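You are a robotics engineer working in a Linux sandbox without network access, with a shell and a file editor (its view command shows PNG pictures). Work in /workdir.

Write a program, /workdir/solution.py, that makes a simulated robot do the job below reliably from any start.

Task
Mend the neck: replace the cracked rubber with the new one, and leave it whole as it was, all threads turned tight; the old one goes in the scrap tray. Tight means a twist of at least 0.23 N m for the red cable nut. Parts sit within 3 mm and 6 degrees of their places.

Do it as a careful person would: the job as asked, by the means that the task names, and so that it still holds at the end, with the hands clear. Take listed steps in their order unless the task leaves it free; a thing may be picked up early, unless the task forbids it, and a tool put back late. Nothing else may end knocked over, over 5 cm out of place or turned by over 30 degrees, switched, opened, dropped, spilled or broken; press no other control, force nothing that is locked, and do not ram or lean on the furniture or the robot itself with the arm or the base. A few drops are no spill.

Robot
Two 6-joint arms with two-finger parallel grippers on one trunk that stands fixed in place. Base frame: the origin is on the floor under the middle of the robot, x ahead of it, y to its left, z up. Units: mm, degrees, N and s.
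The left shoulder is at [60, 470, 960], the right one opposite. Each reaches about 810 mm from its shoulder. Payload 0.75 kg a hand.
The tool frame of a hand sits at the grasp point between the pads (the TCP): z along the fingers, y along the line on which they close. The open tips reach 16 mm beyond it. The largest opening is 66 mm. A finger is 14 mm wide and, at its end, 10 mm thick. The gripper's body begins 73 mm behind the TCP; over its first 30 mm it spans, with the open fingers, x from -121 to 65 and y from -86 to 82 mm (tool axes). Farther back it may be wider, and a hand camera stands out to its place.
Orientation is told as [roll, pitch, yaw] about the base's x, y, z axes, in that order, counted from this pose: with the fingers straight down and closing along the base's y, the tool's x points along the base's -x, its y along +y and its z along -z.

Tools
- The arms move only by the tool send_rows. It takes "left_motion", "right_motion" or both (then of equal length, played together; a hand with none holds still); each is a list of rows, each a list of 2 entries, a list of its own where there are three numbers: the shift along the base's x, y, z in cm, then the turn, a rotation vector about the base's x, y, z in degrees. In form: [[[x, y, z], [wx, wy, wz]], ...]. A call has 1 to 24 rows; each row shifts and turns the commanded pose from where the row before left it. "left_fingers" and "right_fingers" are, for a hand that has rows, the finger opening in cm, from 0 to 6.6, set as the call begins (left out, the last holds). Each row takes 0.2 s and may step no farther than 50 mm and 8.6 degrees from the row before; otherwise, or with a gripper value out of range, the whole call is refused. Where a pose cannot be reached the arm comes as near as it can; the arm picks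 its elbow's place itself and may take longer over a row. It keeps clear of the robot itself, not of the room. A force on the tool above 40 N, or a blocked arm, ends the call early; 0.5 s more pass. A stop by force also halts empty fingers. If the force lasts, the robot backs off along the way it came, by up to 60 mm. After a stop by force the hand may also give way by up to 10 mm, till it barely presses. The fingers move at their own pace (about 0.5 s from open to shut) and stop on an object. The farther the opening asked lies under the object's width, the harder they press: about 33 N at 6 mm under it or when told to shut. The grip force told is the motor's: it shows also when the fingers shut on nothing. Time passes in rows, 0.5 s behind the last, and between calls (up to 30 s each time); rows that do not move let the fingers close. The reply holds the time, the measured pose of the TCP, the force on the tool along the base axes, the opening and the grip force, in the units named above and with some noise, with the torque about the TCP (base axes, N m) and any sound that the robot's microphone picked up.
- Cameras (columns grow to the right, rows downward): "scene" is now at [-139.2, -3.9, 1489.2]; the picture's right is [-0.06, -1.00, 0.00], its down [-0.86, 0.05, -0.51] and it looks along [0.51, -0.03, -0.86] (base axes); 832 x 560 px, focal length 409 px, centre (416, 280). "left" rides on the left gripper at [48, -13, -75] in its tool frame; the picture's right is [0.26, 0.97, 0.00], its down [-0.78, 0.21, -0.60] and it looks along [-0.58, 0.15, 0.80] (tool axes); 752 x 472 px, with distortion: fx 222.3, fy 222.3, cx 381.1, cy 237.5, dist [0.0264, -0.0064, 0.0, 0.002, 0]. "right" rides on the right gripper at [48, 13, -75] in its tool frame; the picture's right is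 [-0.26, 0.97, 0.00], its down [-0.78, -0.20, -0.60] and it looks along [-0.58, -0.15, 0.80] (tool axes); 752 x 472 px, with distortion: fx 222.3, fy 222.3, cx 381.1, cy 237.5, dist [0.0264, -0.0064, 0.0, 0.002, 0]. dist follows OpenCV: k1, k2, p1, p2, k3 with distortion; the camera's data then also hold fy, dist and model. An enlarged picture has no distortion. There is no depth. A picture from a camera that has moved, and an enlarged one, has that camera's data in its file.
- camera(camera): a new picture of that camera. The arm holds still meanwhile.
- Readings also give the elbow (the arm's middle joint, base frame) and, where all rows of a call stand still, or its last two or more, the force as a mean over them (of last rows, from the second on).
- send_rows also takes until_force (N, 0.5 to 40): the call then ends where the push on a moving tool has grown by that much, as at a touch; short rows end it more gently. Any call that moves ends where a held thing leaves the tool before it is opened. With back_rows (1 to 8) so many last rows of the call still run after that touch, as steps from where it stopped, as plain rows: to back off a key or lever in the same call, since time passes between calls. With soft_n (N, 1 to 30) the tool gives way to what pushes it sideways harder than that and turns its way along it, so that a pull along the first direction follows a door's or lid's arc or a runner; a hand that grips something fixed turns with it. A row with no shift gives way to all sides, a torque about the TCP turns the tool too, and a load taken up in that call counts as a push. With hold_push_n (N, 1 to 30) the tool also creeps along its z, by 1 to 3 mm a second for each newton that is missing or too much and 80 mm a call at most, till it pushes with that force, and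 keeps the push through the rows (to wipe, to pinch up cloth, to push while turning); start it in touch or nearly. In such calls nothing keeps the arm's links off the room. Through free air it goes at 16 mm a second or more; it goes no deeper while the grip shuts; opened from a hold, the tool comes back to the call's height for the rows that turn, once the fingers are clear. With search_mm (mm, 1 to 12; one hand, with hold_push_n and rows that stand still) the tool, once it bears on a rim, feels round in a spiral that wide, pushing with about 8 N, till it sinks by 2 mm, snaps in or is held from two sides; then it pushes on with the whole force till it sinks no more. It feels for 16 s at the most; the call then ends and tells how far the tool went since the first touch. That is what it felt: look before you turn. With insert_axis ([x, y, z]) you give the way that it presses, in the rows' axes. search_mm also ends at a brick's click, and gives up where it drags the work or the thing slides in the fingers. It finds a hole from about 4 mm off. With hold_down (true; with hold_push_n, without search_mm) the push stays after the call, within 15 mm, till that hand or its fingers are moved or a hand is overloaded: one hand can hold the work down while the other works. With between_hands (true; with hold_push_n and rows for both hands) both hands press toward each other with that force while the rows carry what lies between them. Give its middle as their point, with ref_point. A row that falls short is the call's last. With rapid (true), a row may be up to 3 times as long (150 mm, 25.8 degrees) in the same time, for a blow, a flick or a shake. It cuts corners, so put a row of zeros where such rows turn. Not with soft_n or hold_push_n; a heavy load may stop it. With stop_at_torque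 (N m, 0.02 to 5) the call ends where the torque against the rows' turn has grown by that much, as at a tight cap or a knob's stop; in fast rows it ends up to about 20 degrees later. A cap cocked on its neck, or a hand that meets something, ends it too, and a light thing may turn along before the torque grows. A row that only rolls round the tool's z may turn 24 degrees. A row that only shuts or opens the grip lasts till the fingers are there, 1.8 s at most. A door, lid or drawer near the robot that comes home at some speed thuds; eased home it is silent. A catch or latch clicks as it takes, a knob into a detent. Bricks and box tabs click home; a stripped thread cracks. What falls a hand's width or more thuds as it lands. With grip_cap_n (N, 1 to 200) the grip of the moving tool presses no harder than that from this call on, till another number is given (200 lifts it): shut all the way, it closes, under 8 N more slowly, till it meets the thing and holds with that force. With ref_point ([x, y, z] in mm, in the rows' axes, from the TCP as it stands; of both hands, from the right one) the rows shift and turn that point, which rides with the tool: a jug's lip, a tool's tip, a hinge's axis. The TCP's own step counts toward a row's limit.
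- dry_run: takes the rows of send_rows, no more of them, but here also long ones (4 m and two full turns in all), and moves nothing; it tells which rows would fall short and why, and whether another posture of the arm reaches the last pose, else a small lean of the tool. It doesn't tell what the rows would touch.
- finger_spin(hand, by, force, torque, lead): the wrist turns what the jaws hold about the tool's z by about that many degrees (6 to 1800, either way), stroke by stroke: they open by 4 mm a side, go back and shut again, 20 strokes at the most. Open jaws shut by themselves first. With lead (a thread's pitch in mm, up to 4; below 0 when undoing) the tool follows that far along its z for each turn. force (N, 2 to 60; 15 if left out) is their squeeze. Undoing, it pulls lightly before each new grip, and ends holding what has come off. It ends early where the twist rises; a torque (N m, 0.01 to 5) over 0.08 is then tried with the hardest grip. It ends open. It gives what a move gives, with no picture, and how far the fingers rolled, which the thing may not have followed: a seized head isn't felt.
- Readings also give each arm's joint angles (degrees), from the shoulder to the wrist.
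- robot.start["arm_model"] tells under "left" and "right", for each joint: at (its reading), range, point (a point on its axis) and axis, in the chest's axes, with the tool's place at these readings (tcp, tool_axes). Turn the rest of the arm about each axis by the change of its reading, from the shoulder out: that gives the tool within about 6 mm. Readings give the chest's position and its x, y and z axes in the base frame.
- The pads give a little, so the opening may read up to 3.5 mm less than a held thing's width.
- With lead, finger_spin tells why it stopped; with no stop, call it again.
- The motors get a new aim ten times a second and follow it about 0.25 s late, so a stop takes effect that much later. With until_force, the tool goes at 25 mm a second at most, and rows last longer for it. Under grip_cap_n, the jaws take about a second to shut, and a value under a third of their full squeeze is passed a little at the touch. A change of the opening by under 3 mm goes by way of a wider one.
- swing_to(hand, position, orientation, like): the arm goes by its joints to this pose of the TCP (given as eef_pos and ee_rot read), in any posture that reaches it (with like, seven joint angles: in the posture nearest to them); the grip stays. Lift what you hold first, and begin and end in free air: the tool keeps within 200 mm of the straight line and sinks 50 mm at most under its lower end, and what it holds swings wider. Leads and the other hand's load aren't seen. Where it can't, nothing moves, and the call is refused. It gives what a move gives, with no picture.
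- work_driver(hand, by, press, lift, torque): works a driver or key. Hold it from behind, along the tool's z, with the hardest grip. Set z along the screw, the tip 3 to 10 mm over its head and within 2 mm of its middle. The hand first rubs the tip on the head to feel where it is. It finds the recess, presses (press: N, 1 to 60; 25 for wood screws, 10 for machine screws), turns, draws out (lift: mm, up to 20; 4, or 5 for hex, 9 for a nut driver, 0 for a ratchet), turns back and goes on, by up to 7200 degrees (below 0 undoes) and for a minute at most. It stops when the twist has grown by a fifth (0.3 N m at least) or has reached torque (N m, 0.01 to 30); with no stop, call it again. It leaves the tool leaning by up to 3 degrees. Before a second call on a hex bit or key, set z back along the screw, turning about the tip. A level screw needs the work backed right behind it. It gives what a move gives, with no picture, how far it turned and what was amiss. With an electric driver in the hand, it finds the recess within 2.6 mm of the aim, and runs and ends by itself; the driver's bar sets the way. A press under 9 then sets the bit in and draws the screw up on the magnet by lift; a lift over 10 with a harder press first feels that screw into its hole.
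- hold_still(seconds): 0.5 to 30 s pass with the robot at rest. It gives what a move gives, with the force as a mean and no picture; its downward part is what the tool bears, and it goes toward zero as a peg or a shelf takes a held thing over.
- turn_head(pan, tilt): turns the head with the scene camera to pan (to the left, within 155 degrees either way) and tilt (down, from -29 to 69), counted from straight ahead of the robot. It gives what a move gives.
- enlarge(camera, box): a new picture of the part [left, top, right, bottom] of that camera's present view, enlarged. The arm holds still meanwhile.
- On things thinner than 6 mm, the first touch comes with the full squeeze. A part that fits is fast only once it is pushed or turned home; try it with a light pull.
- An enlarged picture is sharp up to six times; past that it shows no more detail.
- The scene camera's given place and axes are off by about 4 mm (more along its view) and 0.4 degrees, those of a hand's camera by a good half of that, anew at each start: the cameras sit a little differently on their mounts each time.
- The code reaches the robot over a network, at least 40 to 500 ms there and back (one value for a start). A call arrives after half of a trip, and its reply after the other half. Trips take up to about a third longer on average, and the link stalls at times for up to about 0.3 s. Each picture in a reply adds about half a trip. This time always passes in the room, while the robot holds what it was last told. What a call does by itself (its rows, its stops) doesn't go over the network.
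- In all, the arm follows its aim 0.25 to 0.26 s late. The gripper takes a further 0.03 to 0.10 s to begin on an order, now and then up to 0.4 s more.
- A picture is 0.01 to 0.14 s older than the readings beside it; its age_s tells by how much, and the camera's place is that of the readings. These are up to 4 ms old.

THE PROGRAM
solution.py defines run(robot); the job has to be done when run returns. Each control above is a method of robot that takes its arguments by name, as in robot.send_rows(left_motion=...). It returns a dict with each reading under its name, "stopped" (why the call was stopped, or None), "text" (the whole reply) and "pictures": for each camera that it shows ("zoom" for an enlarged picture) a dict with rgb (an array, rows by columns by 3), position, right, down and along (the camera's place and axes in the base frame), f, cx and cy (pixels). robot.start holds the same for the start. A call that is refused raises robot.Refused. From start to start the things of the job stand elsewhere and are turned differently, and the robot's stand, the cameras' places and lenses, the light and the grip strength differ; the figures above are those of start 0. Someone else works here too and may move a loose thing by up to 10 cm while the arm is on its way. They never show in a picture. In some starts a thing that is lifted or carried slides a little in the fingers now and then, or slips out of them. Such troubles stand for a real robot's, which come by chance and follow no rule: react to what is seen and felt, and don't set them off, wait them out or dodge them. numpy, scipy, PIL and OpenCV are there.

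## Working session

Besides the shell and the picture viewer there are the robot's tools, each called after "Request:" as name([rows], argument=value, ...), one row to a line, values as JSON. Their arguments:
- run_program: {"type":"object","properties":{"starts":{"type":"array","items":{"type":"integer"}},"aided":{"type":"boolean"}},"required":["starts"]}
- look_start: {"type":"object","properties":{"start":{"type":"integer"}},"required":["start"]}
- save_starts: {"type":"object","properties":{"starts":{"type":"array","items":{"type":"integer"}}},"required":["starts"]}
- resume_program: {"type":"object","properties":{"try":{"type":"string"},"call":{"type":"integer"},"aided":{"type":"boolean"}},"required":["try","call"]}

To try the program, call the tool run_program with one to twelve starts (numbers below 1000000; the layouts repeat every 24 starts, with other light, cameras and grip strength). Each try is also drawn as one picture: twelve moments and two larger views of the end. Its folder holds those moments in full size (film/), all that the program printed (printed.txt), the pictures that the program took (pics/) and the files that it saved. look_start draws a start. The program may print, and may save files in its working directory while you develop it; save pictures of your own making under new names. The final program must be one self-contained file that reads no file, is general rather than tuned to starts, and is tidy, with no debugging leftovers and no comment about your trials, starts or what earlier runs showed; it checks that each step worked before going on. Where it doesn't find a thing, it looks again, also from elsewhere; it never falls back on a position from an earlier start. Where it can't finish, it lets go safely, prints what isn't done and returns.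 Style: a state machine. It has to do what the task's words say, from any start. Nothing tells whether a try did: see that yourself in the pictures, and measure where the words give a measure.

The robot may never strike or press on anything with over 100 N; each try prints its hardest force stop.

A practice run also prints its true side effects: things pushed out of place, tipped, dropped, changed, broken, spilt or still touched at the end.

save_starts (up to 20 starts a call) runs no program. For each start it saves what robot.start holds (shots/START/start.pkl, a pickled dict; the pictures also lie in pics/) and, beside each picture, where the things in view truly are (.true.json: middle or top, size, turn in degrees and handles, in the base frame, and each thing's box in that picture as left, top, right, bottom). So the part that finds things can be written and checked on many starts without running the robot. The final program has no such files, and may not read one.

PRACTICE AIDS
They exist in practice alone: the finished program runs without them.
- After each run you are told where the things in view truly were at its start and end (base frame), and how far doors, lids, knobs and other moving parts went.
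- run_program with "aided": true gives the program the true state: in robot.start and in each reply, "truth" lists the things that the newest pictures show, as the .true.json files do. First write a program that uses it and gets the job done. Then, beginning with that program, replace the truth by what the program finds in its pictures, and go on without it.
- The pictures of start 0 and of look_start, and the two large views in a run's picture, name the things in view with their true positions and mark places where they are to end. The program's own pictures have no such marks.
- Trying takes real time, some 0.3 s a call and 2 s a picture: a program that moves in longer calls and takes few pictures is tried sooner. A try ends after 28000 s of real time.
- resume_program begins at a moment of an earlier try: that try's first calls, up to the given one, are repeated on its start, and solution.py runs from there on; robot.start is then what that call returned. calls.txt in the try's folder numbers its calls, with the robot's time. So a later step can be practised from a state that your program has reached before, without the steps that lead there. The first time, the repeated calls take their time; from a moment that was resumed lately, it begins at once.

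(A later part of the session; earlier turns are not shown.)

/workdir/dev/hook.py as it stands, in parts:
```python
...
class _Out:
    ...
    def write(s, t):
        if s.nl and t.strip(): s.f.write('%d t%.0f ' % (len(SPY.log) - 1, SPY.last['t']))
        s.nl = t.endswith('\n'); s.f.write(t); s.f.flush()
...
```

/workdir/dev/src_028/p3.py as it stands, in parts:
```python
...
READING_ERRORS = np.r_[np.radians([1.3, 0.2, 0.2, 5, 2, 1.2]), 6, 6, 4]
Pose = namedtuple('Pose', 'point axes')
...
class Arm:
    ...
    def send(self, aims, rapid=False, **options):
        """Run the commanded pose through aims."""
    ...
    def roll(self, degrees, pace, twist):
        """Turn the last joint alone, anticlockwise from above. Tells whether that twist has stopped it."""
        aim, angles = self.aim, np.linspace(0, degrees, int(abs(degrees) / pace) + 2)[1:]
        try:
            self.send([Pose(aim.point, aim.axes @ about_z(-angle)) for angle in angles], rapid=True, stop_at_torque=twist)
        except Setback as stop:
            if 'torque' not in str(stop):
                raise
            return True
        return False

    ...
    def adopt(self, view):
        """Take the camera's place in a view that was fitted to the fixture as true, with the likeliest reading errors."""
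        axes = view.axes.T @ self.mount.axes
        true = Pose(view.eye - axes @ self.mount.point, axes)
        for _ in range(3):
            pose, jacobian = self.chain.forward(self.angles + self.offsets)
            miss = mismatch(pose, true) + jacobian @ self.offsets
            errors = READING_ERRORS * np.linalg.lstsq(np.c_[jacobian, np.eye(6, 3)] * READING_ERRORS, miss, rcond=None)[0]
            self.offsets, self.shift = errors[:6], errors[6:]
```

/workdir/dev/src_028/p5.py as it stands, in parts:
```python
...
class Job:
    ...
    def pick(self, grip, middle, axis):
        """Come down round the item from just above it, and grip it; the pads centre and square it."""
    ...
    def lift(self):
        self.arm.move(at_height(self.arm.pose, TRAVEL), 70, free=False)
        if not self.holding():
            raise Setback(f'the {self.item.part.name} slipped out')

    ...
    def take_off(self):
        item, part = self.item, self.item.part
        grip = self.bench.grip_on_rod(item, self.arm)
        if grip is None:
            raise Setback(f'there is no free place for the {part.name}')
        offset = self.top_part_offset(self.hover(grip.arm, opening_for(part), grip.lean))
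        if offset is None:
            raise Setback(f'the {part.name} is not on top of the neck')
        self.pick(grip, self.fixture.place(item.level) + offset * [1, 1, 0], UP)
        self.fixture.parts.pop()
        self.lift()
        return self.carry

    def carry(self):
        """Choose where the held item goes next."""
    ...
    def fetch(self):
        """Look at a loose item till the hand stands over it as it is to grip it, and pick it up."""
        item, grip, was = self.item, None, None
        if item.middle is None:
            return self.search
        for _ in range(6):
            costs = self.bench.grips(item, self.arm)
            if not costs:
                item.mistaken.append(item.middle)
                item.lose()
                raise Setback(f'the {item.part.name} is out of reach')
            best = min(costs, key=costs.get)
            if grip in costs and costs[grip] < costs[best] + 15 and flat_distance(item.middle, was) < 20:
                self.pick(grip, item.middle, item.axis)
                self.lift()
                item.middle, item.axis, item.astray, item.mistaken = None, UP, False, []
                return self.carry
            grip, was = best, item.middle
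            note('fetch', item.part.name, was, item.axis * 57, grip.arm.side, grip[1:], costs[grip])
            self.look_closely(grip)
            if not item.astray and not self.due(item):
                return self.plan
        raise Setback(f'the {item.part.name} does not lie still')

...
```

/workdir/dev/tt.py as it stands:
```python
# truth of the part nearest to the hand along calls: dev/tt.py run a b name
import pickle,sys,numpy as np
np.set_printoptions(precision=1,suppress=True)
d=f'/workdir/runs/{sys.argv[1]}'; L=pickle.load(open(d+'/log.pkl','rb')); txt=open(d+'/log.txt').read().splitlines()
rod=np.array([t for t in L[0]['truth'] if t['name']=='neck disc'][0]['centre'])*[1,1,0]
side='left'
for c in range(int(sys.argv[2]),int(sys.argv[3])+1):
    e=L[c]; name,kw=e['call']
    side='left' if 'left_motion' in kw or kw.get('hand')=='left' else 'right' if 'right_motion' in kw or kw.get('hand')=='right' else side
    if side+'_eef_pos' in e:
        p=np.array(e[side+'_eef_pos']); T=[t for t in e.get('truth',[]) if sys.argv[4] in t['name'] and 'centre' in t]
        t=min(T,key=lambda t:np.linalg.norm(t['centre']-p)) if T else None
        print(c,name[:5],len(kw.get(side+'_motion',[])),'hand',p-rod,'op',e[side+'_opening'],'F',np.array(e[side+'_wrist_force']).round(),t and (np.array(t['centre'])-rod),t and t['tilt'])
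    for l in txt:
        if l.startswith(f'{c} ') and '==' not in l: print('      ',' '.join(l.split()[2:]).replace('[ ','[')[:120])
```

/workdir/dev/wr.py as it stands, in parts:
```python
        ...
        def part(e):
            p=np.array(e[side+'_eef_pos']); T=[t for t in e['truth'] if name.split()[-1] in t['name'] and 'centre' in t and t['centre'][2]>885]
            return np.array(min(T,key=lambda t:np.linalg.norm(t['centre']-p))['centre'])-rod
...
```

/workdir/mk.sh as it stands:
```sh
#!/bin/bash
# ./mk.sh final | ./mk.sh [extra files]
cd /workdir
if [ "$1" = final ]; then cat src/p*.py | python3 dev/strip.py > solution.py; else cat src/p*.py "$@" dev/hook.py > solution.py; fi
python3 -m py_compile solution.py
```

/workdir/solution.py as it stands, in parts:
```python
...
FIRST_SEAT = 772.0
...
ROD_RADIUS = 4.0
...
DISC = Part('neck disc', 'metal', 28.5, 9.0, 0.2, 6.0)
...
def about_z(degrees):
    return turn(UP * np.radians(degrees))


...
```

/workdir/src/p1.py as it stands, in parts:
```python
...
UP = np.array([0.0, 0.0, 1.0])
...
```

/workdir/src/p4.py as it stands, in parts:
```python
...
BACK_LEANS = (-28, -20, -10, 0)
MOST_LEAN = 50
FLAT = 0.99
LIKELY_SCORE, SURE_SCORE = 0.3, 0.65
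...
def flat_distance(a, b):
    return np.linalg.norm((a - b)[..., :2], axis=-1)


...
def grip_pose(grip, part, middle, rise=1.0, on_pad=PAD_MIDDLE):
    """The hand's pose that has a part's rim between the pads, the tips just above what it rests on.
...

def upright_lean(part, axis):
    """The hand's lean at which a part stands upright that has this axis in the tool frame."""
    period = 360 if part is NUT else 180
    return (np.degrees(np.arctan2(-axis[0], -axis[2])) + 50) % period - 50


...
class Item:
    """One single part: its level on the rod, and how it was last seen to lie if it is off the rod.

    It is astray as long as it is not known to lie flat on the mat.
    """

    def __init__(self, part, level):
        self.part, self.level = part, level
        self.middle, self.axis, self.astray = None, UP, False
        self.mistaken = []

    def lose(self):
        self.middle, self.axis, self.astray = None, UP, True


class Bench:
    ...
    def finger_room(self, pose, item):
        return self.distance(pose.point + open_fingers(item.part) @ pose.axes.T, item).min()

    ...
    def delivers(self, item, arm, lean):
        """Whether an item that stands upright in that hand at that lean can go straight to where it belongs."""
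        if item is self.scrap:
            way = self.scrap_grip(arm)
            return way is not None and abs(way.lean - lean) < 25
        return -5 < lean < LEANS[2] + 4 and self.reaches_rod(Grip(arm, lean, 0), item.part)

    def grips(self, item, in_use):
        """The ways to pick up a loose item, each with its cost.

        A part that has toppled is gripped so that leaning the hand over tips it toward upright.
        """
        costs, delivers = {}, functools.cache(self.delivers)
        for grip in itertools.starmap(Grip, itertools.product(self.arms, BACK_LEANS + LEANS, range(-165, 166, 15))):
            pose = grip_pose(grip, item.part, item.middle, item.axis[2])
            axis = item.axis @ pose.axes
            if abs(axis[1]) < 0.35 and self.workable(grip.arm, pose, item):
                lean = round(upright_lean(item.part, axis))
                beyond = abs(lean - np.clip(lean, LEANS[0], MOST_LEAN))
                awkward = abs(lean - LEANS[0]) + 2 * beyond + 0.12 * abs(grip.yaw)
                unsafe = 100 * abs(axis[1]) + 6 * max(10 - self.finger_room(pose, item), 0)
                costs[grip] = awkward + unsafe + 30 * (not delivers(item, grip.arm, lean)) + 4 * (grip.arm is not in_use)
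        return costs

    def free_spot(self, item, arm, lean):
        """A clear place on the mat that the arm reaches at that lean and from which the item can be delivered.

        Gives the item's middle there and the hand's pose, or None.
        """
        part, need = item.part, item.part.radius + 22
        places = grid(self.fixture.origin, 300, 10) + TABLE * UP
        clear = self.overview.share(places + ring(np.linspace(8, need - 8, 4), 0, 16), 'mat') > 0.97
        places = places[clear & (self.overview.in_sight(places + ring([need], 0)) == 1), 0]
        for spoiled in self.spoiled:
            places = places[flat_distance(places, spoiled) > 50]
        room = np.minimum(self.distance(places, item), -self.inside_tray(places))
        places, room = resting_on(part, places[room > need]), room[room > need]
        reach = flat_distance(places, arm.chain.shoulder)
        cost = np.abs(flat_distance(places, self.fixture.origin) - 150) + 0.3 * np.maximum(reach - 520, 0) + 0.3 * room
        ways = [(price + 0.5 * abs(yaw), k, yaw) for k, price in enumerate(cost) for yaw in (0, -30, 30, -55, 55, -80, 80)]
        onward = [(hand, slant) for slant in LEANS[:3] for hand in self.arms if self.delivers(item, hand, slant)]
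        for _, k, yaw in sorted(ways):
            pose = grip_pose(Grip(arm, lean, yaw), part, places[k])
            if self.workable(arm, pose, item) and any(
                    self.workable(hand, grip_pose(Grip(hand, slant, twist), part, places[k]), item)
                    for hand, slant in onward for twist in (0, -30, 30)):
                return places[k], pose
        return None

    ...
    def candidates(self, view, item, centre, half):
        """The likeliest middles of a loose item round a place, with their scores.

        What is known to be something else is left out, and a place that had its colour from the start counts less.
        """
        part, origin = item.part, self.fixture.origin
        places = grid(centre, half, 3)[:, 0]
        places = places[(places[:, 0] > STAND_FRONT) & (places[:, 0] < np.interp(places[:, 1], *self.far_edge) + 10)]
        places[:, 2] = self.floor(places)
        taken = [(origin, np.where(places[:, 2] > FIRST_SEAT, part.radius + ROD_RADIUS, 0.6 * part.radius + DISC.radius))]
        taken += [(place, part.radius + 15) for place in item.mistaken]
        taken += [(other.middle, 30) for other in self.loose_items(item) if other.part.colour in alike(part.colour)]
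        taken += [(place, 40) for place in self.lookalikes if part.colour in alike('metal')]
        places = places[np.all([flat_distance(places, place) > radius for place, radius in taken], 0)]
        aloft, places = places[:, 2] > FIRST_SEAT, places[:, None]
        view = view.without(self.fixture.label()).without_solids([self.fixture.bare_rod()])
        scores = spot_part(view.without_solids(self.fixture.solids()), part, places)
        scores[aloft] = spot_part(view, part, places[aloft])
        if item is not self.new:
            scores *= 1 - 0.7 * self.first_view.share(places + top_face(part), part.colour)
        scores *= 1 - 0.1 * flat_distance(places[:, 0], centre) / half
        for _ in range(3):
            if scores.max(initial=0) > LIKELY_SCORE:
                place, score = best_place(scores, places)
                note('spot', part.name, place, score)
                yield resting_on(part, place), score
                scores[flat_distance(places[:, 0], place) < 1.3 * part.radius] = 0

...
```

```bash
cd /workdir && awk '$1>=161 && $1<=200' runs/029_start229/log.txt | cut -c1-170; python3 dev/tt.py 029_start229 161 200 "neck disc" 2>&1 | tail -20; echo ----228; awk '$1>=196 && $1<=312' runs/029_start228/log.txt | grep -v -E "shift|neck 0|== (plan|carry|recover)" | cut -c1-170; echo ---223;  awk '$1>=332 && $1<=380' runs/029_start223/log.txt | grep -v -E "shift|neck 0|== (plan|carry|recover)" | cut -c1-170
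```

```text
161 t290 Setback in lay_down: the held thing left the tool
161 t290 == recover
162 t291 == take_stock
166 t296 neck 0.58
166 t296   shift [3.3 0.8 1.3] change [0.1 0.  0. ] offsets [-1.3 -0.  -0.   4.1 -0.3 -0. ]
166 t296 top neck disc [-0.1 -0.2 -7.4] 0.22 0.11
166 t296 == plan
166 t296 == fetch
166 t296 == search
168 t300 tray [378. 150.   0.] 174 1.0
168 t300 spot neck disc [513.  53. 740.] 0.75
169 t300 fit [510.9  54.4 744.3] 0.53
169 t300 loose [506.   49.  759.6] [19.2 -3.6 53.5] [1.89]
174 t318 spot neck disc [513.   48.5 740. ] 0.7
175 t318 fit [512.2  48.7 744.4] 0.44
175 t318 loose [511.3  49.5 754.4] [18.9 -4.4 53.6] [3.3]
175 t318 == plan
175 t318 == fetch
175 t318 fetch neck disc [511.3  49.5 754.4] [18.9 -4.4 53.6] left (17, -60) 109.48
180 t333 fit [511.4  49.  756.7] 0.42
180 t333 loose [511.3  50.4 755.3] [19.2 -3.3 53.6] [3.36]
183 t342 pick neck disc [ 5.7 -0.  16.6] 15.91 23.5
183 t342 Setback in fetch: the fingers did not get the neck disc
183 t342 == recover
185 t347 == take_stock
189 t352 neck 0.57
189 t352   shift [3.4 0.8 1.3] change [-0.1 -0.1  0. ] offsets [-1.3 -0.  -0.   4.2 -0.3 -0. ]
189 t352 top neck disc [ 0.1 -0.1 -2.5] 0.14 0.11
189 t352 == plan
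189 t352 == fetch
189 t352 == search
192 t358 tray [378. 147.   0.] 0 0.96
192 t358 spot neck disc [534.   44.8 740. ] 0.81
193 t358 fit [528.3  45.6 743.6] 0.83
193 t358 loose [524.9  45.4 747.6] [ 0.6 -1.8 57. ] [2.26]
193 t358 spot neck disc [496.5  54.5 752. ] 0.35
194 t358 fit [496.3  53.7 756.5] 0.04
194 t358 loose [528.4  45.9 744. ] [ 1.3  1.3 57. ] [2.27]
199 t382 spot neck disc [528.6  45.2 740. ] 0.84
200 t382 fit [528.   45.  743.5] 0.93
200 t382 loose [527.4  45.2 744.7] [-0.1 -0.2 57. ] [3.38]
200 t382 == plan
200 t382 == fetch
200 t382 Setback in fetch: the neck disc is out of reach
200 t382 == recover
187 send_ 16 hand [  0.1  -2.7 933.2] op 66.1 F [ 6. -7.  2.] [  0.   0. 817.] 0
188 send_ 1 hand [  0.1  -2.7 933.1] op 66.1 F [ 6. -7.  0.] [  0.   0. 817.] 0
       neck 0.57
       shift [3.4 0.8 1.3] change [-0.1 -0.1 0. ] offsets [-1.3 -0. -0. 4.2 -0.3 -0. ]
       top neck disc [0.1 -0.1 -2.5] 0.14 0.11
190 send_ 4 hand [ -0.8  -2.  943.7] op 66.1 F [-1.  2. -3.] [  0.   0. 817.] 0
191 send_ 18 hand [-189.2  386.2 1086.1] op 66.1 F [-0. -0.  2.] [  0.   0. 817.] 0
       tray [378. 147. 0.] 0 0.96
       spot neck disc [534. 44.8 740. ] 0.81
       fit [528.3 45.6 743.6] 0.83
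       loose [524.9 45.4 747.6] [0.6 -1.8 57. ] [2.26]
       spot neck disc [496.5 54.5 752. ] 0.35
       fit [496.3 53.7 756.5] 0.04
       loose [528.4 45.9 744. ] [1.3 1.3 57. ] [2.27]
197 swing 0 hand [-189.5  386.5 1085.6] op 66.1 F [ 1.  0. -2.] [  0.   0. 817.] 0
198 send_ 20 hand [-17.7  19.3 990.9] op 66.1 F [-2.  2. -1.] [  0.   0. 817.] 0
       spot neck disc [528.6 45.2 740. ] 0.84
       fit [528. 45. 743.5] 0.93
       loose [527.4 45.2 744.7] [-0.1 -0.2 57. ] [3.38]
       Setback in fetch: the neck disc is out of reach
----228
200 t388 top rubber [ 0.6 -0.3 -0.3] 0.99 0.97
200 t388 == fetch
200 t388 fetch neck disc [534.5 238.9 744.5] [ 0.  0. 57.] left (12, 0) 0.0
205 t397 fit [535.3 238.9 745.2] 0.77
208 t403 pick neck disc [ 3.7 -0.  13.3] 12.0 0.0
208 t403 Setback in fetch: the fingers did not get the neck disc
210 t408 == take_stock
214 t413 top neck disc [-0.1 -0.2 -4.5] 0.35 0.11
214 t413 == fetch
214 t413 == search
216 t418 tray [481.5 -25.5   0. ] 90 1.0
216 t418 spot neck disc [555. 335. 740.] 0.94
217 t418 fit [555.6 334.2 744.1] 0.45
217 t418 loose [552.7 332.6 747.7] [ 0.1  0.7 57. ] [3.04]
217 t418 == fetch
217 t418 fetch neck disc [552.7 332.6 747.7] [ 0.  0. 57.] left (12, 0) 0.0
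222 t435 fit [553.7 333.5 746.2] 0.73
222 t435 loose [553.  333.6 747.3] [ 0.4 -0.6 57. ] [3.15]
225 t446 pick neck disc [ 3.6  0.  13.7] 11.88 55.8
226 t451 == put_on
228 t454 held neck disc [-0.6  0.1  0.5] [-0.4  0.7 57. ] 2.34
230 t463 wriggle neck disc 14.03 [-1.3 -1.  -1. ]
237 t472 top neck disc [-0.3 -0.1  0.2] 1.0 0.97
237 t472 == fetch
237 t472 fetch rubber [452.5 269.3 748. ] [ 0.  0. 57.] left (12, 0) 0.0
242 t481 fit [452.6 269.8 749. ] 1.0
245 t488 pick rubber [ 6.   0.  10.2] 12.2 46.3
246 t493 == put_on
247 t494 GREMLIN rubber [  2.  70. 943.]
249 t496 Setback in put_on: the held thing left the tool
250 t497 == take_stock
254 t500 top rubber [-0.1  0.1 -2.1] 0.04 0.14
254 t500 == fetch
254 t500 == search
256 t505 tray [481.5 -25.5   0. ] 90 1.0
256 t505 spot rubber [443.5 384.  740. ] 0.88
257 t505 fit [441.8 382.5 749.9] 0.62
257 t505 loose [439.4 380.6 753.3] [-5.1 -6.1 56.4] [3.37]
257 t505 == fetch
257 t505 fetch rubber [439.4 380.6 753.3] [ 0.  0. 57.] left (12, 0) 0.0
262 t521 fit [439.  382.  753.5] 0.68
262 t521 loose [438.7 381.6 753.3] [-5.1 -8.7 56.1] [2.95]
262 t521 fetch rubber [438.7 381.6 753.3] [-5.1 -8.7 56.1] left (22, 75) 9.65
268 t538 fit [436.3 379.2 752.2] 0.72
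268 t538 loose [436.1 379.  752.1] [-4.7 -6.3 56.5] [2.99]
268 t538 fetch rubber [436.3 379.2 752.2] [ 0.  0. 57.] left (12, 0) 0.0
274 t556 fit [438.7 382.2 753.3] 0.74
278 t563 Setback in fetch: stopped in row 3 (left hand): the force on the tool passed its limit at 42 N (the readings are from after the stop); the commanded pose is now 
281 t568 == take_stock
281 t568 == fetch
281 t568 fetch rubber [438.7 382.2 753.3] [ 0.  0. 57.] left (12, 0) 0.0
287 t577 fit [439.7 382.  749.2] 0.83
289 t581 Setback in fetch: stopped in row 4 (left hand): the force on the tool passed its limit at 48 N (the readings are from after the stop); the commanded pose is now 
292 t586 == take_stock
292 t586 == fetch
292 t586 fetch rubber [439.7 382.  749.2] [ 0.  0. 57.] left (12, 0) 0.0
297 t593 fit [439.8 382.  749.1] 0.83
299 t598 Setback in fetch: stopped in row 4 (left hand): the force on the tool passed its limit at 43 N (the readings are from after the stop); the commanded pose is now 
302 t603 == take_stock
302 t603 == fetch
302 t603 fetch rubber [439.8 382.  749.1] [ 0.  0. 57.] left (12, 0) 0.0
307 t610 fit [439.8 381.9 749.1] 0.79
310 t616 pick rubber [3.9 0.  9.7] 12.07 46.5
311 t621 == put_on
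---223
332 t759 Setback in put_on: the held thing left the tool
333 t760 == take_stock
337 t766 top bushing [0.  0.1 1.4] 0.05 0.11
337 t766 == fetch
337 t766 == search
339 t771 tray [ 415. -181.    0.] 90 0.96
339 t771 spot bushing [ 345. -184.  740.] 0.75
340 t771 fit [ 344.9 -184.8  745.2] 0.77
340 t771 loose [ 344.2 -184.4  746.6] [-1.4  0.1 57. ] [3.52]
340 t771 == fetch
340 t771 fetch bushing [ 344.9 -184.8  745.2] [ 0.  0. 57.] right (12, 60) 52.4
345 t790 fit [ 347.3 -183.5  746.4] 0.9
345 t790 loose [ 347.2 -184.2  748. ] [ 0.1 -2.2 57. ] [3.41]
350 t804 Setback in fetch: stopped in row 5 (right hand): the force on the tool passed its limit at 42 N (the readings are from after the stop); the commanded pose is now
353 t811 == take_stock
353 t811 == fetch
353 t811 fetch bushing [ 347.3 -183.5  746.4] [ 0.  0. 57.] right (12, 75) 52.71
359 t821 fit [ 347.3 -183.8  746.5] 0.9
364 t831 Setback in fetch: stopped in row 5 (right hand): the force on the tool passed its limit at 42 N (the readings are from after the stop); the commanded pose is now
367 t838 == take_stock
367 t838 == fetch
367 t838 fetch bushing [ 347.3 -183.8  746.5] [ 0.  0. 57.] right (12, 75) 52.15
373 t847 fit [ 347.1 -183.9  746.4] 0.91
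```

```bash
cd /workdir && python3 - <<'EOF'
p='src/p4.py'; s=open(p).read()
s=s.replace('''    It is astray as long as it is not known to lie flat on the mat.
    """

    def __init__(self, part, level):
        self.part, self.level = part, level
        self.middle, self.axis, self.astray = None, UP, False
        self.mistaken = []

    def lose(self):
        self.middle, self.axis, self.astray = None, UP, True
''','''    It is astray as long as it is not known to lie flat on the mat. Till it is picked up, it keeps the places
    where it was sought in vain and the hand's poses that were tried on it.
    """

    def __init__(self, part, level):
        self.part, self.level = part, level
        self.secure()

    def secure(self):
        """It is in a hand or on the rod."""
        self.middle, self.axis, self.astray = None, UP, False
        self.mistaken, self.tried = [], []

    def lose(self):
        self.middle, self.axis, self.astray = None, UP, True
''')
s=s.replace('''                unsafe = 100 * abs(axis[1]) + 6 * max(10 - self.finger_room(pose, item), 0)
''','''                unsafe = 100 * abs(axis[1]) + 6 * max(10 - self.finger_room(pose, item), 0)
                unsafe += 50 * sum(alike_grips(pose, tried) for tried in item.tried)
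''')
s=s.replace('''def upright_lean(part, axis):''','''def alike_grips(a, b):
    """Whether the fingers come down in about the same places in both poses."""
    return flat_distance(a.point, b.point) < 15 and abs(a.axes[:, 1] @ b.axes[:, 1]) > 0.8


def upright_lean(part, axis):''')
open(p,'w').write(s)
p='src/p5.py'; s=open(p).read()
s=s.replace('''                self.pick(grip, item.middle, item.axis)
                self.lift()
                item.middle, item.axis, item.astray, item.mistaken = None, UP, False, []
''','''                item.tried.append(grip_pose(grip, item.part, item.middle, item.axis[2]))
                self.pick(grip, item.middle, item.axis)
                item.secure()
                self.lift()
''')
s=s.replace('''            self.lift()
            self.item.middle, self.item.axis, self.item.astray = None, UP, False
            return self.carry
''','''            self.lift()
            return self.carry
''')
open(p,'w').write(s)
EOF
grep -n "item.middle, \|\.middle =\|\.astray" src/p5.py
```

```text
321:        if new.astray:
324:                new.middle, new.astray = middle, False
353:            if item.astray:
417:        item.middle, item.axis = np.r_[held.point[:2], spot[2]], UP
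418:        item.astray = not seen or held.axes[2, 2] < 0.95
457:            if grip in costs and costs[grip] < costs[best] + 15 and flat_distance(item.middle, was) < 20:
458:                item.tried.append(grip_pose(grip, item.part, item.middle, item.axis[2]))
459:                self.pick(grip, item.middle, item.axis)
466:            if not item.astray and not self.due(item):
477:        item.middle, item.axis = seen.middle, seen.axis if seen.rating > FAIR_RATING else UP
479:            item.astray, self.scrapped = False, True
582:        fixture.parts, item.astray = below + [item.part], False
```

```bash
cd /workdir && python3 - <<'EOF'
def sub(p,a,b):
    s=open(p).read(); assert s.count(a)==1,(p,a); open(p,'w').write(s.replace(a,b))
sub('src/p3.py','''        try:
            self.send([Pose(aim.point, aim.axes @ about_z(-angle)) for angle in angles], rapid=True, stop_at_torque=twist)
''','''        aims = [Pose(aim.point, aim.axes @ about_z(-angle)) for angle in angles]
        try:
            self.send(aims, rapid=True, stop_at_torque=twist)
''')
sub('src/p3.py','"""Take the camera\'s place in a view that was fitted to the fixture as true, with the likeliest reading errors."""',
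 '"""Find the likeliest reading errors from the camera\'s place in a view that was fitted to the fixture."""')
sub('src/p3.py','''            errors = READING_ERRORS * np.linalg.lstsq(np.c_[jacobian, np.eye(6, 3)] * READING_ERRORS, miss, rcond=None)[0]
''','''            effects = np.c_[jacobian, np.eye(6, 3)] * READING_ERRORS
            errors = READING_ERRORS * np.linalg.lstsq(effects, miss, rcond=None)[0]
''')
sub('src/p4.py','''                costs[grip] = awkward + unsafe + 30 * (not delivers(item, grip.arm, lean)) + 4 * (grip.arm is not in_use)
''','''                detour = 30 * (not delivers(item, grip.arm, lean)) + 4 * (grip.arm is not in_use)
                costs[grip] = awkward + unsafe + detour
''')
sub('src/p4.py','''        ways = [(price + 0.5 * abs(yaw), k, yaw) for k, price in enumerate(cost) for yaw in (0, -30, 30, -55, 55, -80, 80)]
''','''        ways = [(price + 0.5 * abs(yaw), k, yaw) for k, price in enumerate(cost) for yaw in LAYING_YAWS]
''')
sub('src/p4.py','MOST_LEAN = 50\n','LAYING_YAWS = (0, -30, 30, -55, 55, -80, 80)\nMOST_LEAN = 50\n')
sub('src/p4.py','''        taken = [(origin, np.where(places[:, 2] > FIRST_SEAT, part.radius + ROD_RADIUS, 0.6 * part.radius + DISC.radius))]
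''','''        nearest = np.where(places[:, 2] > FIRST_SEAT, part.radius + ROD_RADIUS, 0.6 * part.radius + DISC.radius)
        taken = [(origin, nearest)]
''')
EOF
./mk.sh final && awk 'length>120' solution.py; wc -l solution.py; cp -r src dev/src_030
```

```text
1844 solution.py
```

Request:
run_program(starts=[1000,1001,1002,1003,1004,1005,1006,1007,1008,1009,1010,1011])

```text
start 1000: the program ran to its end; ended at 765 s after 370 calls; force stops 0; side effects: none; picture: runs/030_start1000/film.png
truly, at the start (base frame, mm): rubber middle [385.0, -27.0, 780.0], turned -90.0 degrees; neck disc middle [385.0, -27.0, 792.0], turned -90.0 degrees; rubber middle [385.0, -27.0, 805.0], turned -90.0 degrees; neck disc middle [385.0, -27.0, 817.0], turned -90.0 degrees; rubber middle [372.0, 121.0, 748.0], turned 137.0 degrees; neck disc middle [385.0, -27.0, 842.0], turned -90.0 degrees; rubber middle [385.0, -27.0, 855.0], turned -90.0 degrees; blue head plate middle [385.0, -27.0, 869.0], turned -90.0 degrees; cable bushing middle [385.0, -27.0, 882.0], turned -90.0 degrees; red cable nut middle [385.0, -27.0, 897.0], turned -90.0 degrees; cracked rubber middle [385.0, -27.0, 830.0], turned -90.0 degrees; neck scrap top [425.0, -172.0, 744.0], turned -90.0 degrees; brown mailer right inner wall middle [279.0, 290.0, 741.0], turned to -0.0 degrees (shut 90.0, open 0.0); load cell middle [419.0, 273.0, 758.0], turned -90.0 degrees; brown mailer right wall top middle [279.0, 317.0, 741.0], turned to -0.0 degrees (shut 90.0, open 0.0); scrap tray middle [425.0, -172.0, 752.0], turned -90.0 degrees
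truly, at the end (base frame, mm): rubber middle [385.0, -27.0, 780.0], turned -90.0 degrees; neck disc middle [385.0, -27.0, 792.0], turned -90.0 degrees; rubber middle [385.0, -27.0, 804.0], turned -90.0 degrees; neck disc middle [385.0, -27.0, 817.0], turned -90.0 degrees; rubber middle [385.0, -27.0, 829.0], turned 128.0 degrees; neck disc middle [385.0, -28.0, 842.0], turned -90.0 degrees; rubber middle [385.0, -27.0, 854.0], turned -90.0 degrees; blue head plate middle [385.0, -27.0, 868.0], turned -105.0 degrees; cable bushing middle [385.0, -26.0, 881.0], turned -90.0 degrees; red cable nut middle [385.0, -27.0, 897.0], turned 23.0 degrees; cracked rubber middle [426.0, -171.0, 752.0], turned -104.0 degrees; neck scrap top [425.0, -172.0, 744.0], turned -90.0 degrees; brown mailer middle [279.0, 443.0, 741.0], turned -90.0 degrees; brown mailer right outer wall middle [279.0, 345.0, 741.0], turned to -0.0 degrees (shut 90.0, open 0.0); brown mailer right front ear middle [212.0, 355.0, 741.0], turned to -0.0 degrees (shut 90.0, open 0.0); brown mailer front wall middle [210.0, 443.0, 741.0], turned to 0.0 degrees (shut 90.0, open 0.0)
truly, parts that move: brown mailer right inner wall turns from 90 (shut) to 0 (open) degrees: -0 at the start, -0 to -0 on the way, -0 at the end; brown mailer right wall top turns from 90 (shut) to 0 (open) degrees: -0 at the start, -0 to -0 on the way, -0 at the end; brown mailer right front ear turns from 90 (shut) to 0 (open) degrees: -0 at the start, -0 to -0 on the way, -0 at the end; brown mailer front wall turns from 90 (shut) to 0 (open) degrees: 0 at the start, 0 to 0 on the way, 0 at the end; brown mailer right outer wall turns from 90 (shut) to 0 (open) degrees: -0 at the start, -0 to -0 on the way, -0 at the end; brown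 mailer right lid wing turns from 90 (shut) to 0 (open) degrees: 0 at the start, 0 to 0 on the way, 0 at the end; brown mailer right back ear turns from 90 (shut) to 0 (open) degrees: 0 at the start, 0 to 0 on the way, 0 at the end
The neck is mended and the cracked rubber lies in the scrap tray.

start 1001: the program ran to its end; ended at 734 s after 362 calls; force stops 0; side effects: none; picture: runs/030_start1001/film.png
truly, at the start (base frame, mm): rubber middle [385.0, -127.0, 780.0], turned -90.0 degrees; neck disc middle [385.0, -127.0, 792.0], turned -90.0 degrees; rubber middle [385.0, -127.0, 805.0], turned -90.0 degrees; neck disc middle [385.0, -127.0, 817.0], turned -90.0 degrees; rubber middle [495.0, -92.0, 748.0], turned 129.0 degrees; neck disc middle [385.0, -127.0, 842.0], turned -90.0 degrees; rubber middle [385.0, -127.0, 855.0], turned -90.0 degrees; blue head plate middle [385.0, -127.0, 869.0], turned -90.0 degrees; cable bushing middle [385.0, -127.0, 882.0], turned -90.0 degrees; red cable nut middle [385.0, -127.0, 897.0], turned -90.0 degrees; cracked rubber middle [385.0, -127.0, 830.0], turned -90.0 degrees; neck scrap top [425.0, -272.0, 744.0], turned -90.0 degrees; scrap tray middle [425.0, -272.0, 752.0], turned -90.0 degrees; brown mailer right inner wall middle [279.0, 190.0, 741.0], turned to -0.0 degrees (shut 90.0, open 0.0); load cell middle [419.0, 173.0, 758.0], turned -90.0 degrees; brown mailer right wall top middle [279.0, 217.0, 741.0], turned to -0.0 degrees (shut 90.0, open 0.0)
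truly, at the end (base frame, mm): rubber middle [385.0, -127.0, 780.0], turned -90.0 degrees; neck disc middle [385.0, -127.0, 792.0], turned -90.0 degrees; rubber middle [385.0, -127.0, 805.0], turned -90.0 degrees; neck disc middle [385.0, -127.0, 817.0], turned -90.0 degrees; rubber middle [385.0, -127.0, 829.0], turned 44.0 degrees; neck disc middle [385.0, -127.0, 842.0], turned -91.0 degrees; rubber middle [385.0, -127.0, 854.0], turned -90.0 degrees; blue head plate middle [385.0, -127.0, 868.0], turned -90.0 degrees; cable bushing middle [385.0, -127.0, 881.0], turned -91.0 degrees; red cable nut middle [385.0, -127.0, 897.0], turned -66.0 degrees; cracked rubber middle [424.0, -271.0, 752.0], turned -109.0 degrees; neck scrap top [425.0, -273.0, 744.0], turned -90.0 degrees; brown mailer left outer wall middle [279.0, 441.0, 741.0], turned to -0.0 degrees (shut 90.0, open 0.0); brown mailer left front ear middle [212.0, 431.0, 741.0], turned to -0.0 degrees (shut 90.0, open 0.0); brown mailer middle [279.0, 343.0, 741.0], turned -90.0 degrees; brown mailer front wall middle [211.0, 343.0, 741.0], turned to 0.0 degrees (shut 90.0, open 0.0)
truly, parts that move: brown mailer right inner wall turns from 90 (shut) to 0 (open) degrees: -0 at the start, -0 to -0 on the way, -0 at the end; brown mailer right wall top turns from 90 (shut) to 0 (open) degrees: -0 at the start, -0 to -0 on the way, -0 at the end; brown mailer left front ear turns from 90 (shut) to 0 (open) degrees: -0 at the start, -0 to -0 on the way, -0 at the end; brown mailer left outer wall turns from 90 (shut) to 0 (open) degrees: -0 at the start, -0 to -0 on the way, -0 at the end; brown mailer front wall turns from 90 (shut) to 0 (open) degrees: 0 at the start, 0 to 0 on the way, 0 at the end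; brown mailer right outer wall turns from 90 (shut) to 0 (open) degrees: -0 at the start, -0 to -0 on the way, -0 at the end; brown mailer right back ear turns from 90 (shut) to 0 (open) degrees: 0 at the start, 0 to 0 on the way, 0 at the end; brown mailer right lid wing turns from 90 (shut) to 0 (open) degrees: 0 at the start, 0 to 0 on the way, 0 at the end
The neck is mended and the cracked rubber lies in the scrap tray.

start 1002: the program ran to its end; ended at 717 s after 369 calls; force stops 0; side effects: none; picture: runs/030_start1002/film.png
truly, at the start (base frame, mm): rubber middle [435.0, 73.0, 780.0], turned -90.0 degrees; neck disc middle [435.0, 73.0, 792.0], turned -90.0 degrees; rubber middle [435.0, 73.0, 805.0], turned -90.0 degrees; neck disc middle [435.0, 73.0, 817.0], turned -90.0 degrees; rubber middle [309.0, 166.0, 748.0], turned -131.0 degrees; neck disc middle [435.0, 73.0, 842.0], turned -90.0 degrees; rubber middle [435.0, 73.0, 855.0], turned -90.0 degrees; blue head plate middle [435.0, 73.0, 869.0], turned -90.0 degrees; cable bushing middle [435.0, 73.0, 882.0], turned -90.0 degrees; red cable nut middle [435.0, 73.0, 897.0], turned -90.0 degrees; cracked rubber middle [435.0, 73.0, 830.0], turned -90.0 degrees; neck scrap top [475.0, -72.0, 744.0], turned -90.0 degrees; scrap tray middle [475.0, -72.0, 752.0], turned -90.0 degrees; brown mailer right inner wall middle [329.0, 390.0, 741.0], turned to -0.0 degrees (shut 90.0, open 0.0); load cell middle [469.0, 373.0, 758.0], turned -90.0 degrees; brown mailer right wall top middle [329.0, 417.0, 741.0], turned to -0.0 degrees (shut 90.0, open 0.0)
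truly, at the end (base frame, mm): rubber middle [435.0, 73.0, 780.0], turned -90.0 degrees; neck disc middle [435.0, 73.0, 792.0], turned -90.0 degrees; rubber middle [435.0, 73.0, 805.0], turned -90.0 degrees; neck disc middle [435.0, 73.0, 817.0], turned -90.0 degrees; rubber middle [435.0, 73.0, 829.0], turned -142.0 degrees; neck disc middle [434.0, 73.0, 842.0], turned -90.0 degrees; rubber middle [435.0, 73.0, 854.0], turned -90.0 degrees; blue head plate middle [435.0, 73.0, 868.0], turned -90.0 degrees; cable bushing middle [435.0, 73.0, 881.0], turned -90.0 degrees; red cable nut middle [435.0, 73.0, 897.0], turned -96.0 degrees; cracked rubber middle [476.0, -74.0, 752.0], turned -96.0 degrees; neck scrap top [476.0, -74.0, 744.0], turned -90.0 degrees; brown mailer right front ear middle [262.0, 454.0, 741.0], turned to -0.0 degrees (shut 90.0, open 0.0); brown mailer right inner wall middle [329.0, 390.0, 741.0], turned to -0.0 degrees (shut 90.0, open 0.0); brown mailer right wall top middle [329.0, 417.0, 741.0], turned to -0.0 degrees (shut 90.0, open 0.0); brown mailer right outer wall middle [329.0, 445.0, 741.0], turned to -0.0 degrees (shut 90.0, open 0.0)
truly, parts that move: brown mailer right inner wall turns from 90 (shut) to 0 (open) degrees: -0 at the start, -0 to -0 on the way, -0 at the end; brown mailer right wall top turns from 90 (shut) to 0 (open) degrees: -0 at the start, -0 to -0 on the way, -0 at the end; brown mailer right front ear turns from 90 (shut) to 0 (open) degrees: -0 at the start, -0 to -0 on the way, -0 at the end; brown mailer right outer wall turns from 90 (shut) to 0 (open) degrees: -0 at the start, -0 to -0 on the way, -0 at the end; brown mailer right back ear turns from 90 (shut) to 0 (open) degrees: 0 at the start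, 0 to 0 on the way, 0 at the end; brown mailer right lid wing turns from 90 (shut) to 0 (open) degrees: 0 at the start, 0 to 0 on the way, 0 at the end
The neck is mended and the cracked rubber lies in the scrap tray.

start 1003: the program ran to its end; ended at 742 s after 368 calls; force stops 0; side effects: none; picture: runs/030_start1003/film.png
truly, at the start (base frame, mm): rubber middle [435.0, 123.0, 780.0], turned -90.0 degrees; neck disc middle [435.0, 123.0, 792.0], turned -90.0 degrees; rubber middle [435.0, 123.0, 805.0], turned -90.0 degrees; neck disc middle [435.0, 123.0, 817.0], turned -90.0 degrees; rubber middle [302.0, 131.0, 748.0], turned 128.0 degrees; neck disc middle [435.0, 123.0, 842.0], turned -90.0 degrees; rubber middle [435.0, 123.0, 855.0], turned -90.0 degrees; blue head plate middle [435.0, 123.0, 869.0], turned -90.0 degrees; cable bushing middle [435.0, 123.0, 882.0], turned -90.0 degrees; red cable nut middle [435.0, 123.0, 897.0], turned -90.0 degrees; cracked rubber middle [435.0, 123.0, 830.0], turned -90.0 degrees; neck scrap top [475.0, -22.0, 744.0], turned -90.0 degrees; scrap tray middle [475.0, -22.0, 752.0], turned -90.0 degrees
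truly, at the end (base frame, mm): rubber middle [435.0, 123.0, 780.0], turned -90.0 degrees; neck disc middle [435.0, 123.0, 792.0], turned -90.0 degrees; rubber middle [435.0, 123.0, 805.0], turned -90.0 degrees; neck disc middle [435.0, 123.0, 817.0], turned -90.0 degrees; rubber middle [435.0, 123.0, 829.0], turned -112.0 degrees; neck disc middle [435.0, 123.0, 842.0], turned -90.0 degrees; rubber middle [435.0, 123.0, 854.0], turned -90.0 degrees; blue head plate middle [435.0, 123.0, 868.0], turned -90.0 degrees; cable bushing middle [435.0, 122.0, 881.0], turned -75.0 degrees; red cable nut middle [435.0, 123.0, 897.0], turned 96.0 degrees; cracked rubber middle [475.0, -24.0, 752.0], turned -98.0 degrees; neck scrap top [475.0, -22.0, 744.0], turned -90.0 degrees; brown mailer right inner wall middle [329.0, 440.0, 741.0], turned to -0.0 degrees (shut 90.0, open 0.0); brown mailer right wall top middle [329.0, 467.0, 741.0], turned to -0.0 degrees (shut 90.0, open 0.0); brown mailer right front ear middle [262.0, 504.0, 741.0], turned to -0.0 degrees (shut 90.0, open 0.0); brown mailer right outer wall middle [329.0, 495.0, 741.0], turned to -0.0 degrees (shut 90.0, open 0.0)
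truly, parts that move: brown mailer right inner wall turns from 90 (shut) to 0 (open) degrees: -0 at the start, -0 to -0 on the way, -0 at the end; brown mailer right wall top turns from 90 (shut) to 0 (open) degrees: -0 at the start, -0 to -0 on the way, -0 at the end; brown mailer right front ear turns from 90 (shut) to 0 (open) degrees: -0 at the start, -0 to -0 on the way, -0 at the end; brown mailer right outer wall turns from 90 (shut) to 0 (open) degrees: -0 at the start, -0 to -0 on the way, -0 at the end; brown mailer right back ear turns from 90 (shut) to 0 (open) degrees: 0 at the start, 0 to 0 on the way, 0 at the end; brown mailer right lid wing turns from 90 (shut) to 0 (open) degrees: 0 at the start, 0 to 0 on the way, 0 at the end
The neck is mended and the cracked rubber lies in the scrap tray.

start 1004: the program ran to its end; ended at 797 s after 378 calls; force stops 0; side effects: none; picture: runs/030_start1004/film.png
truly, at the start (base frame, mm): rubber middle [435.0, -77.0, 780.0], turned -90.0 degrees; neck disc middle [435.0, -77.0, 792.0], turned -90.0 degrees; rubber middle [435.0, -77.0, 805.0], turned -90.0 degrees; neck disc middle [435.0, -77.0, 817.0], turned -90.0 degrees; rubber middle [464.0, 112.0, 748.0], turned 131.0 degrees; neck disc middle [435.0, -77.0, 842.0], turned -90.0 degrees; rubber middle [435.0, -77.0, 855.0], turned -90.0 degrees; blue head plate middle [435.0, -77.0, 869.0], turned -90.0 degrees; cable bushing middle [435.0, -77.0, 882.0], turned -90.0 degrees; red cable nut middle [435.0, -77.0, 897.0], turned -90.0 degrees; cracked rubber middle [435.0, -77.0, 830.0], turned -90.0 degrees; neck scrap top [475.0, -222.0, 744.0], turned -90.0 degrees; brown mailer right inner wall middle [329.0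, 240.0, 741.0], turned to -0.0 degrees (shut 90.0, open 0.0); brown mailer right wall top middle [329.0, 267.0, 741.0], turned to -0.0 degrees (shut 90.0, open 0.0); brown mailer right outer wall middle [329.0, 295.0, 741.0], turned to -0.0 degrees (shut 90.0, open 0.0); load cell middle [469.0, 223.0, 758.0], turned -90.0 degrees
truly, at the end (base frame, mm): rubber middle [435.0, -77.0, 780.0], turned -90.0 degrees; neck disc middle [435.0, -77.0, 792.0], turned -90.0 degrees; rubber middle [435.0, -77.0, 805.0], turned -90.0 degrees; neck disc middle [435.0, -77.0, 817.0], turned -90.0 degrees; rubber middle [436.0, -77.0, 829.0], turned 112.0 degrees; neck disc middle [435.0, -77.0, 842.0], turned -90.0 degrees; rubber middle [435.0, -77.0, 854.0], turned -90.0 degrees; blue head plate middle [436.0, -77.0, 868.0], turned -90.0 degrees; cable bushing middle [436.0, -77.0, 881.0], turned -90.0 degrees; red cable nut middle [435.0, -77.0, 897.0], turned 75.0 degrees; cracked rubber middle [475.0, -222.0, 752.0], turned -105.0 degrees; neck scrap top [475.0, -222.0, 744.0], turned -90.0 degrees; brown mailer front wall middle [260.0, 393.0, 741.0], turned to 0.0 degrees (shut 90.0, open 0.0); brown mailer left front ear middle [262.0, 481.0, 741.0], turned to -0.0 degrees (shut 90.0, open 0.0); brown mailer middle [329.0, 393.0, 741.0], turned -90.0 degrees; brown mailer right front ear middle [262.0, 305.0, 741.0], turned to -0.0 degrees (shut 90.0, open 0.0)
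truly, parts that move: brown mailer right inner wall turns from 90 (shut) to 0 (open) degrees: -0 at the start, -0 to -0 on the way, -0 at the end; brown mailer right wall top turns from 90 (shut) to 0 (open) degrees: -0 at the start, -0 to -0 on the way, -0 at the end; brown mailer right outer wall turns from 90 (shut) to 0 (open) degrees: -0 at the start, -0 to -0 on the way, -0 at the end; brown mailer front wall turns from 90 (shut) to 0 (open) degrees: 0 at the start, 0 to 0 on the way, 0 at the end; brown mailer left front ear turns from 90 (shut) to 0 (open) degrees: -0 at the start, -0 to -0 on the way, -0 at the end; brown mailer right front ear turns from 90 (shut) to 0 (open) degrees: -0 at the start, -0 to -0 on the way, -0 at the end; brown mailer right lid wing turns from 90 (shut) to 0 (open) degrees: 0 at the start, 0 to 0 on the way, 0 at the end; brown mailer right back ear turns from 90 (shut) to 0 (open) degrees: 0 at the start, 0 to 0 on the way, 0 at the end
The neck is mended and the cracked rubber lies in the scrap tray.

start 1005: the program ran to its end; ended at 785 s after 359 calls; force stops 0; side effects: none; picture: runs/030_start1005/film.png
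truly, at the start (base frame, mm): rubber middle [435.0, 123.0, 780.0], turned -90.0 degrees; neck disc middle [435.0, 123.0, 792.0], turned -90.0 degrees; rubber middle [435.0, 123.0, 805.0], turned -90.0 degrees; neck disc middle [435.0, 123.0, 817.0], turned -90.0 degrees; rubber middle [449.0, 252.0, 748.0], turned 51.0 degrees; neck disc middle [435.0, 123.0, 842.0], turned -90.0 degrees; rubber middle [435.0, 123.0, 855.0], turned -90.0 degrees; blue head plate middle [435.0, 123.0, 869.0], turned -90.0 degrees; cable bushing middle [435.0, 123.0, 882.0], turned -90.0 degrees; red cable nut middle [435.0, 123.0, 897.0], turned -90.0 degrees; cracked rubber middle [435.0, 123.0, 830.0], turned -90.0 degrees; neck scrap top [475.0, -22.0, 744.0], turned -90.0 degrees; scrap tray middle [475.0, -22.0, 752.0], turned -90.0 degrees; brown mailer right inner wall middle [329.0, 440.0, 741.0], turned to -0.0 degrees (shut 90.0, open 0.0); load cell middle [469.0, 423.0, 758.0], turned -90.0 degrees; brown mailer right wall top middle [329.0, 467.0, 741.0], turned to -0.0 degrees (shut 90.0, open 0.0)
truly, at the end (base frame, mm): rubber middle [435.0, 123.0, 780.0], turned -90.0 degrees; neck disc middle [435.0, 123.0, 792.0], turned -90.0 degrees; rubber middle [435.0, 123.0, 805.0], turned -90.0 degrees; neck disc middle [435.0, 123.0, 817.0], turned -90.0 degrees; rubber middle [435.0, 123.0, 829.0], turned 37.0 degrees; neck disc middle [435.0, 123.0, 842.0], turned -91.0 degrees; rubber middle [435.0, 123.0, 854.0], turned -91.0 degrees; blue head plate middle [435.0, 123.0, 868.0], turned -90.0 degrees; cable bushing middle [436.0, 123.0, 881.0], turned -90.0 degrees; red cable nut middle [435.0, 123.0, 897.0], turned -103.0 degrees; cracked rubber middle [477.0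, -23.0, 752.0], turned -97.0 degrees; neck scrap top [475.0, -22.0, 744.0], turned -90.0 degrees; brown mailer right inner wall middle [329.0, 440.0, 741.0], turned to -0.0 degrees (shut 90.0, open 0.0); brown mailer right front ear middle [262.0, 505.0, 741.0], turned to -0.0 degrees (shut 90.0, open 0.0); brown mailer right wall top middle [329.0, 467.0, 741.0], turned to -0.0 degrees (shut 90.0, open 0.0); brown mailer right outer wall middle [329.0, 495.0, 741.0], turned to -0.0 degrees (shut 90.0, open 0.0)
truly, parts that move: brown mailer right inner wall turns from 90 (shut) to 0 (open) degrees: -0 at the start, -0 to -0 on the way, -0 at the end; brown mailer right wall top turns from 90 (shut) to 0 (open) degrees: -0 at the start, -0 to -0 on the way, -0 at the end; brown mailer right front ear turns from 90 (shut) to 0 (open) degrees: -0 at the start, -0 to -0 on the way, -0 at the end; brown mailer right outer wall turns from 90 (shut) to 0 (open) degrees: -0 at the start, -0 to -0 on the way, -0 at the end; brown mailer right lid wing turns from 90 (shut) to 0 (open) degrees: 0 at the start, 0 to 0 on the way, 0 at the end; brown mailer right back ear turns from 90 (shut) to 0 (open) degrees: 0 at the start, 0 to 0 on the way, 0 at the end
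The neck is mended and the cracked rubber lies in the scrap tray.

start 1006: the program ran to its end; ended at 881 s after 394 calls; force stops 0; side effects: none; picture: runs/030_start1006/film.png
truly, at the start (base frame, mm): rubber middle [435.0, 23.0, 780.0], turned -90.0 degrees; neck disc middle [435.0, 23.0, 792.0], turned -90.0 degrees; rubber middle [435.0, 23.0, 805.0], turned -90.0 degrees; neck disc middle [435.0, 23.0, 817.0], turned -90.0 degrees; rubber middle [483.0, 171.0, 748.0], turned -21.0 degrees; neck disc middle [435.0, 23.0, 842.0], turned -90.0 degrees; rubber middle [435.0, 23.0, 855.0], turned -90.0 degrees; blue head plate middle [435.0, 23.0, 869.0], turned -90.0 degrees; cable bushing middle [435.0, 23.0, 882.0], turned -90.0 degrees; red cable nut middle [435.0, 23.0, 897.0], turned -90.0 degrees; cracked rubber middle [435.0, 23.0, 830.0], turned -90.0 degrees; neck scrap top [475.0, -122.0, 744.0], turned -90.0 degrees; scrap tray middle [475.0, -122.0, 752.0], turned -90.0 degrees; brown mailer right inner wall middle [329.0, 340.0, 741.0], turned to -0.0 degrees (shut 90.0, open 0.0); load cell middle [469.0, 323.0, 758.0], turned -90.0 degrees; brown mailer right wall top middle [329.0, 367.0, 741.0], turned to -0.0 degrees (shut 90.0, open 0.0)
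truly, at the end (base frame, mm): rubber middle [435.0, 23.0, 780.0], turned -90.0 degrees; neck disc middle [435.0, 23.0, 792.0], turned -90.0 degrees; rubber middle [435.0, 23.0, 805.0], turned -90.0 degrees; neck disc middle [435.0, 23.0, 817.0], turned -90.0 degrees; rubber middle [436.0, 23.0, 829.0], turned -36.0 degrees; neck disc middle [436.0, 23.0, 842.0], turned -90.0 degrees; rubber middle [435.0, 23.0, 854.0], turned -90.0 degrees; blue head plate middle [436.0, 23.0, 868.0], turned -90.0 degrees; cable bushing middle [436.0, 23.0, 881.0], turned -91.0 degrees; red cable nut middle [435.0, 23.0, 897.0], turned -27.0 degrees; cracked rubber middle [475.0, -123.0, 752.0], turned -103.0 degrees; neck scrap top [475.0, -122.0, 744.0], turned -90.0 degrees; brown mailer right front ear middle [262.0, 404.0, 741.0], turned to -0.0 degrees (shut 90.0, open 0.0); brown mailer right outer wall middle [329.0, 395.0, 741.0], turned to -0.0 degrees (shut 90.0, open 0.0); brown mailer right wall top middle [329.0, 367.0, 741.0], turned to -0.0 degrees (shut 90.0, open 0.0); brown mailer front wall middle [261.0, 493.0, 741.0], turned to 0.0 degrees (shut 90.0, open 0.0)
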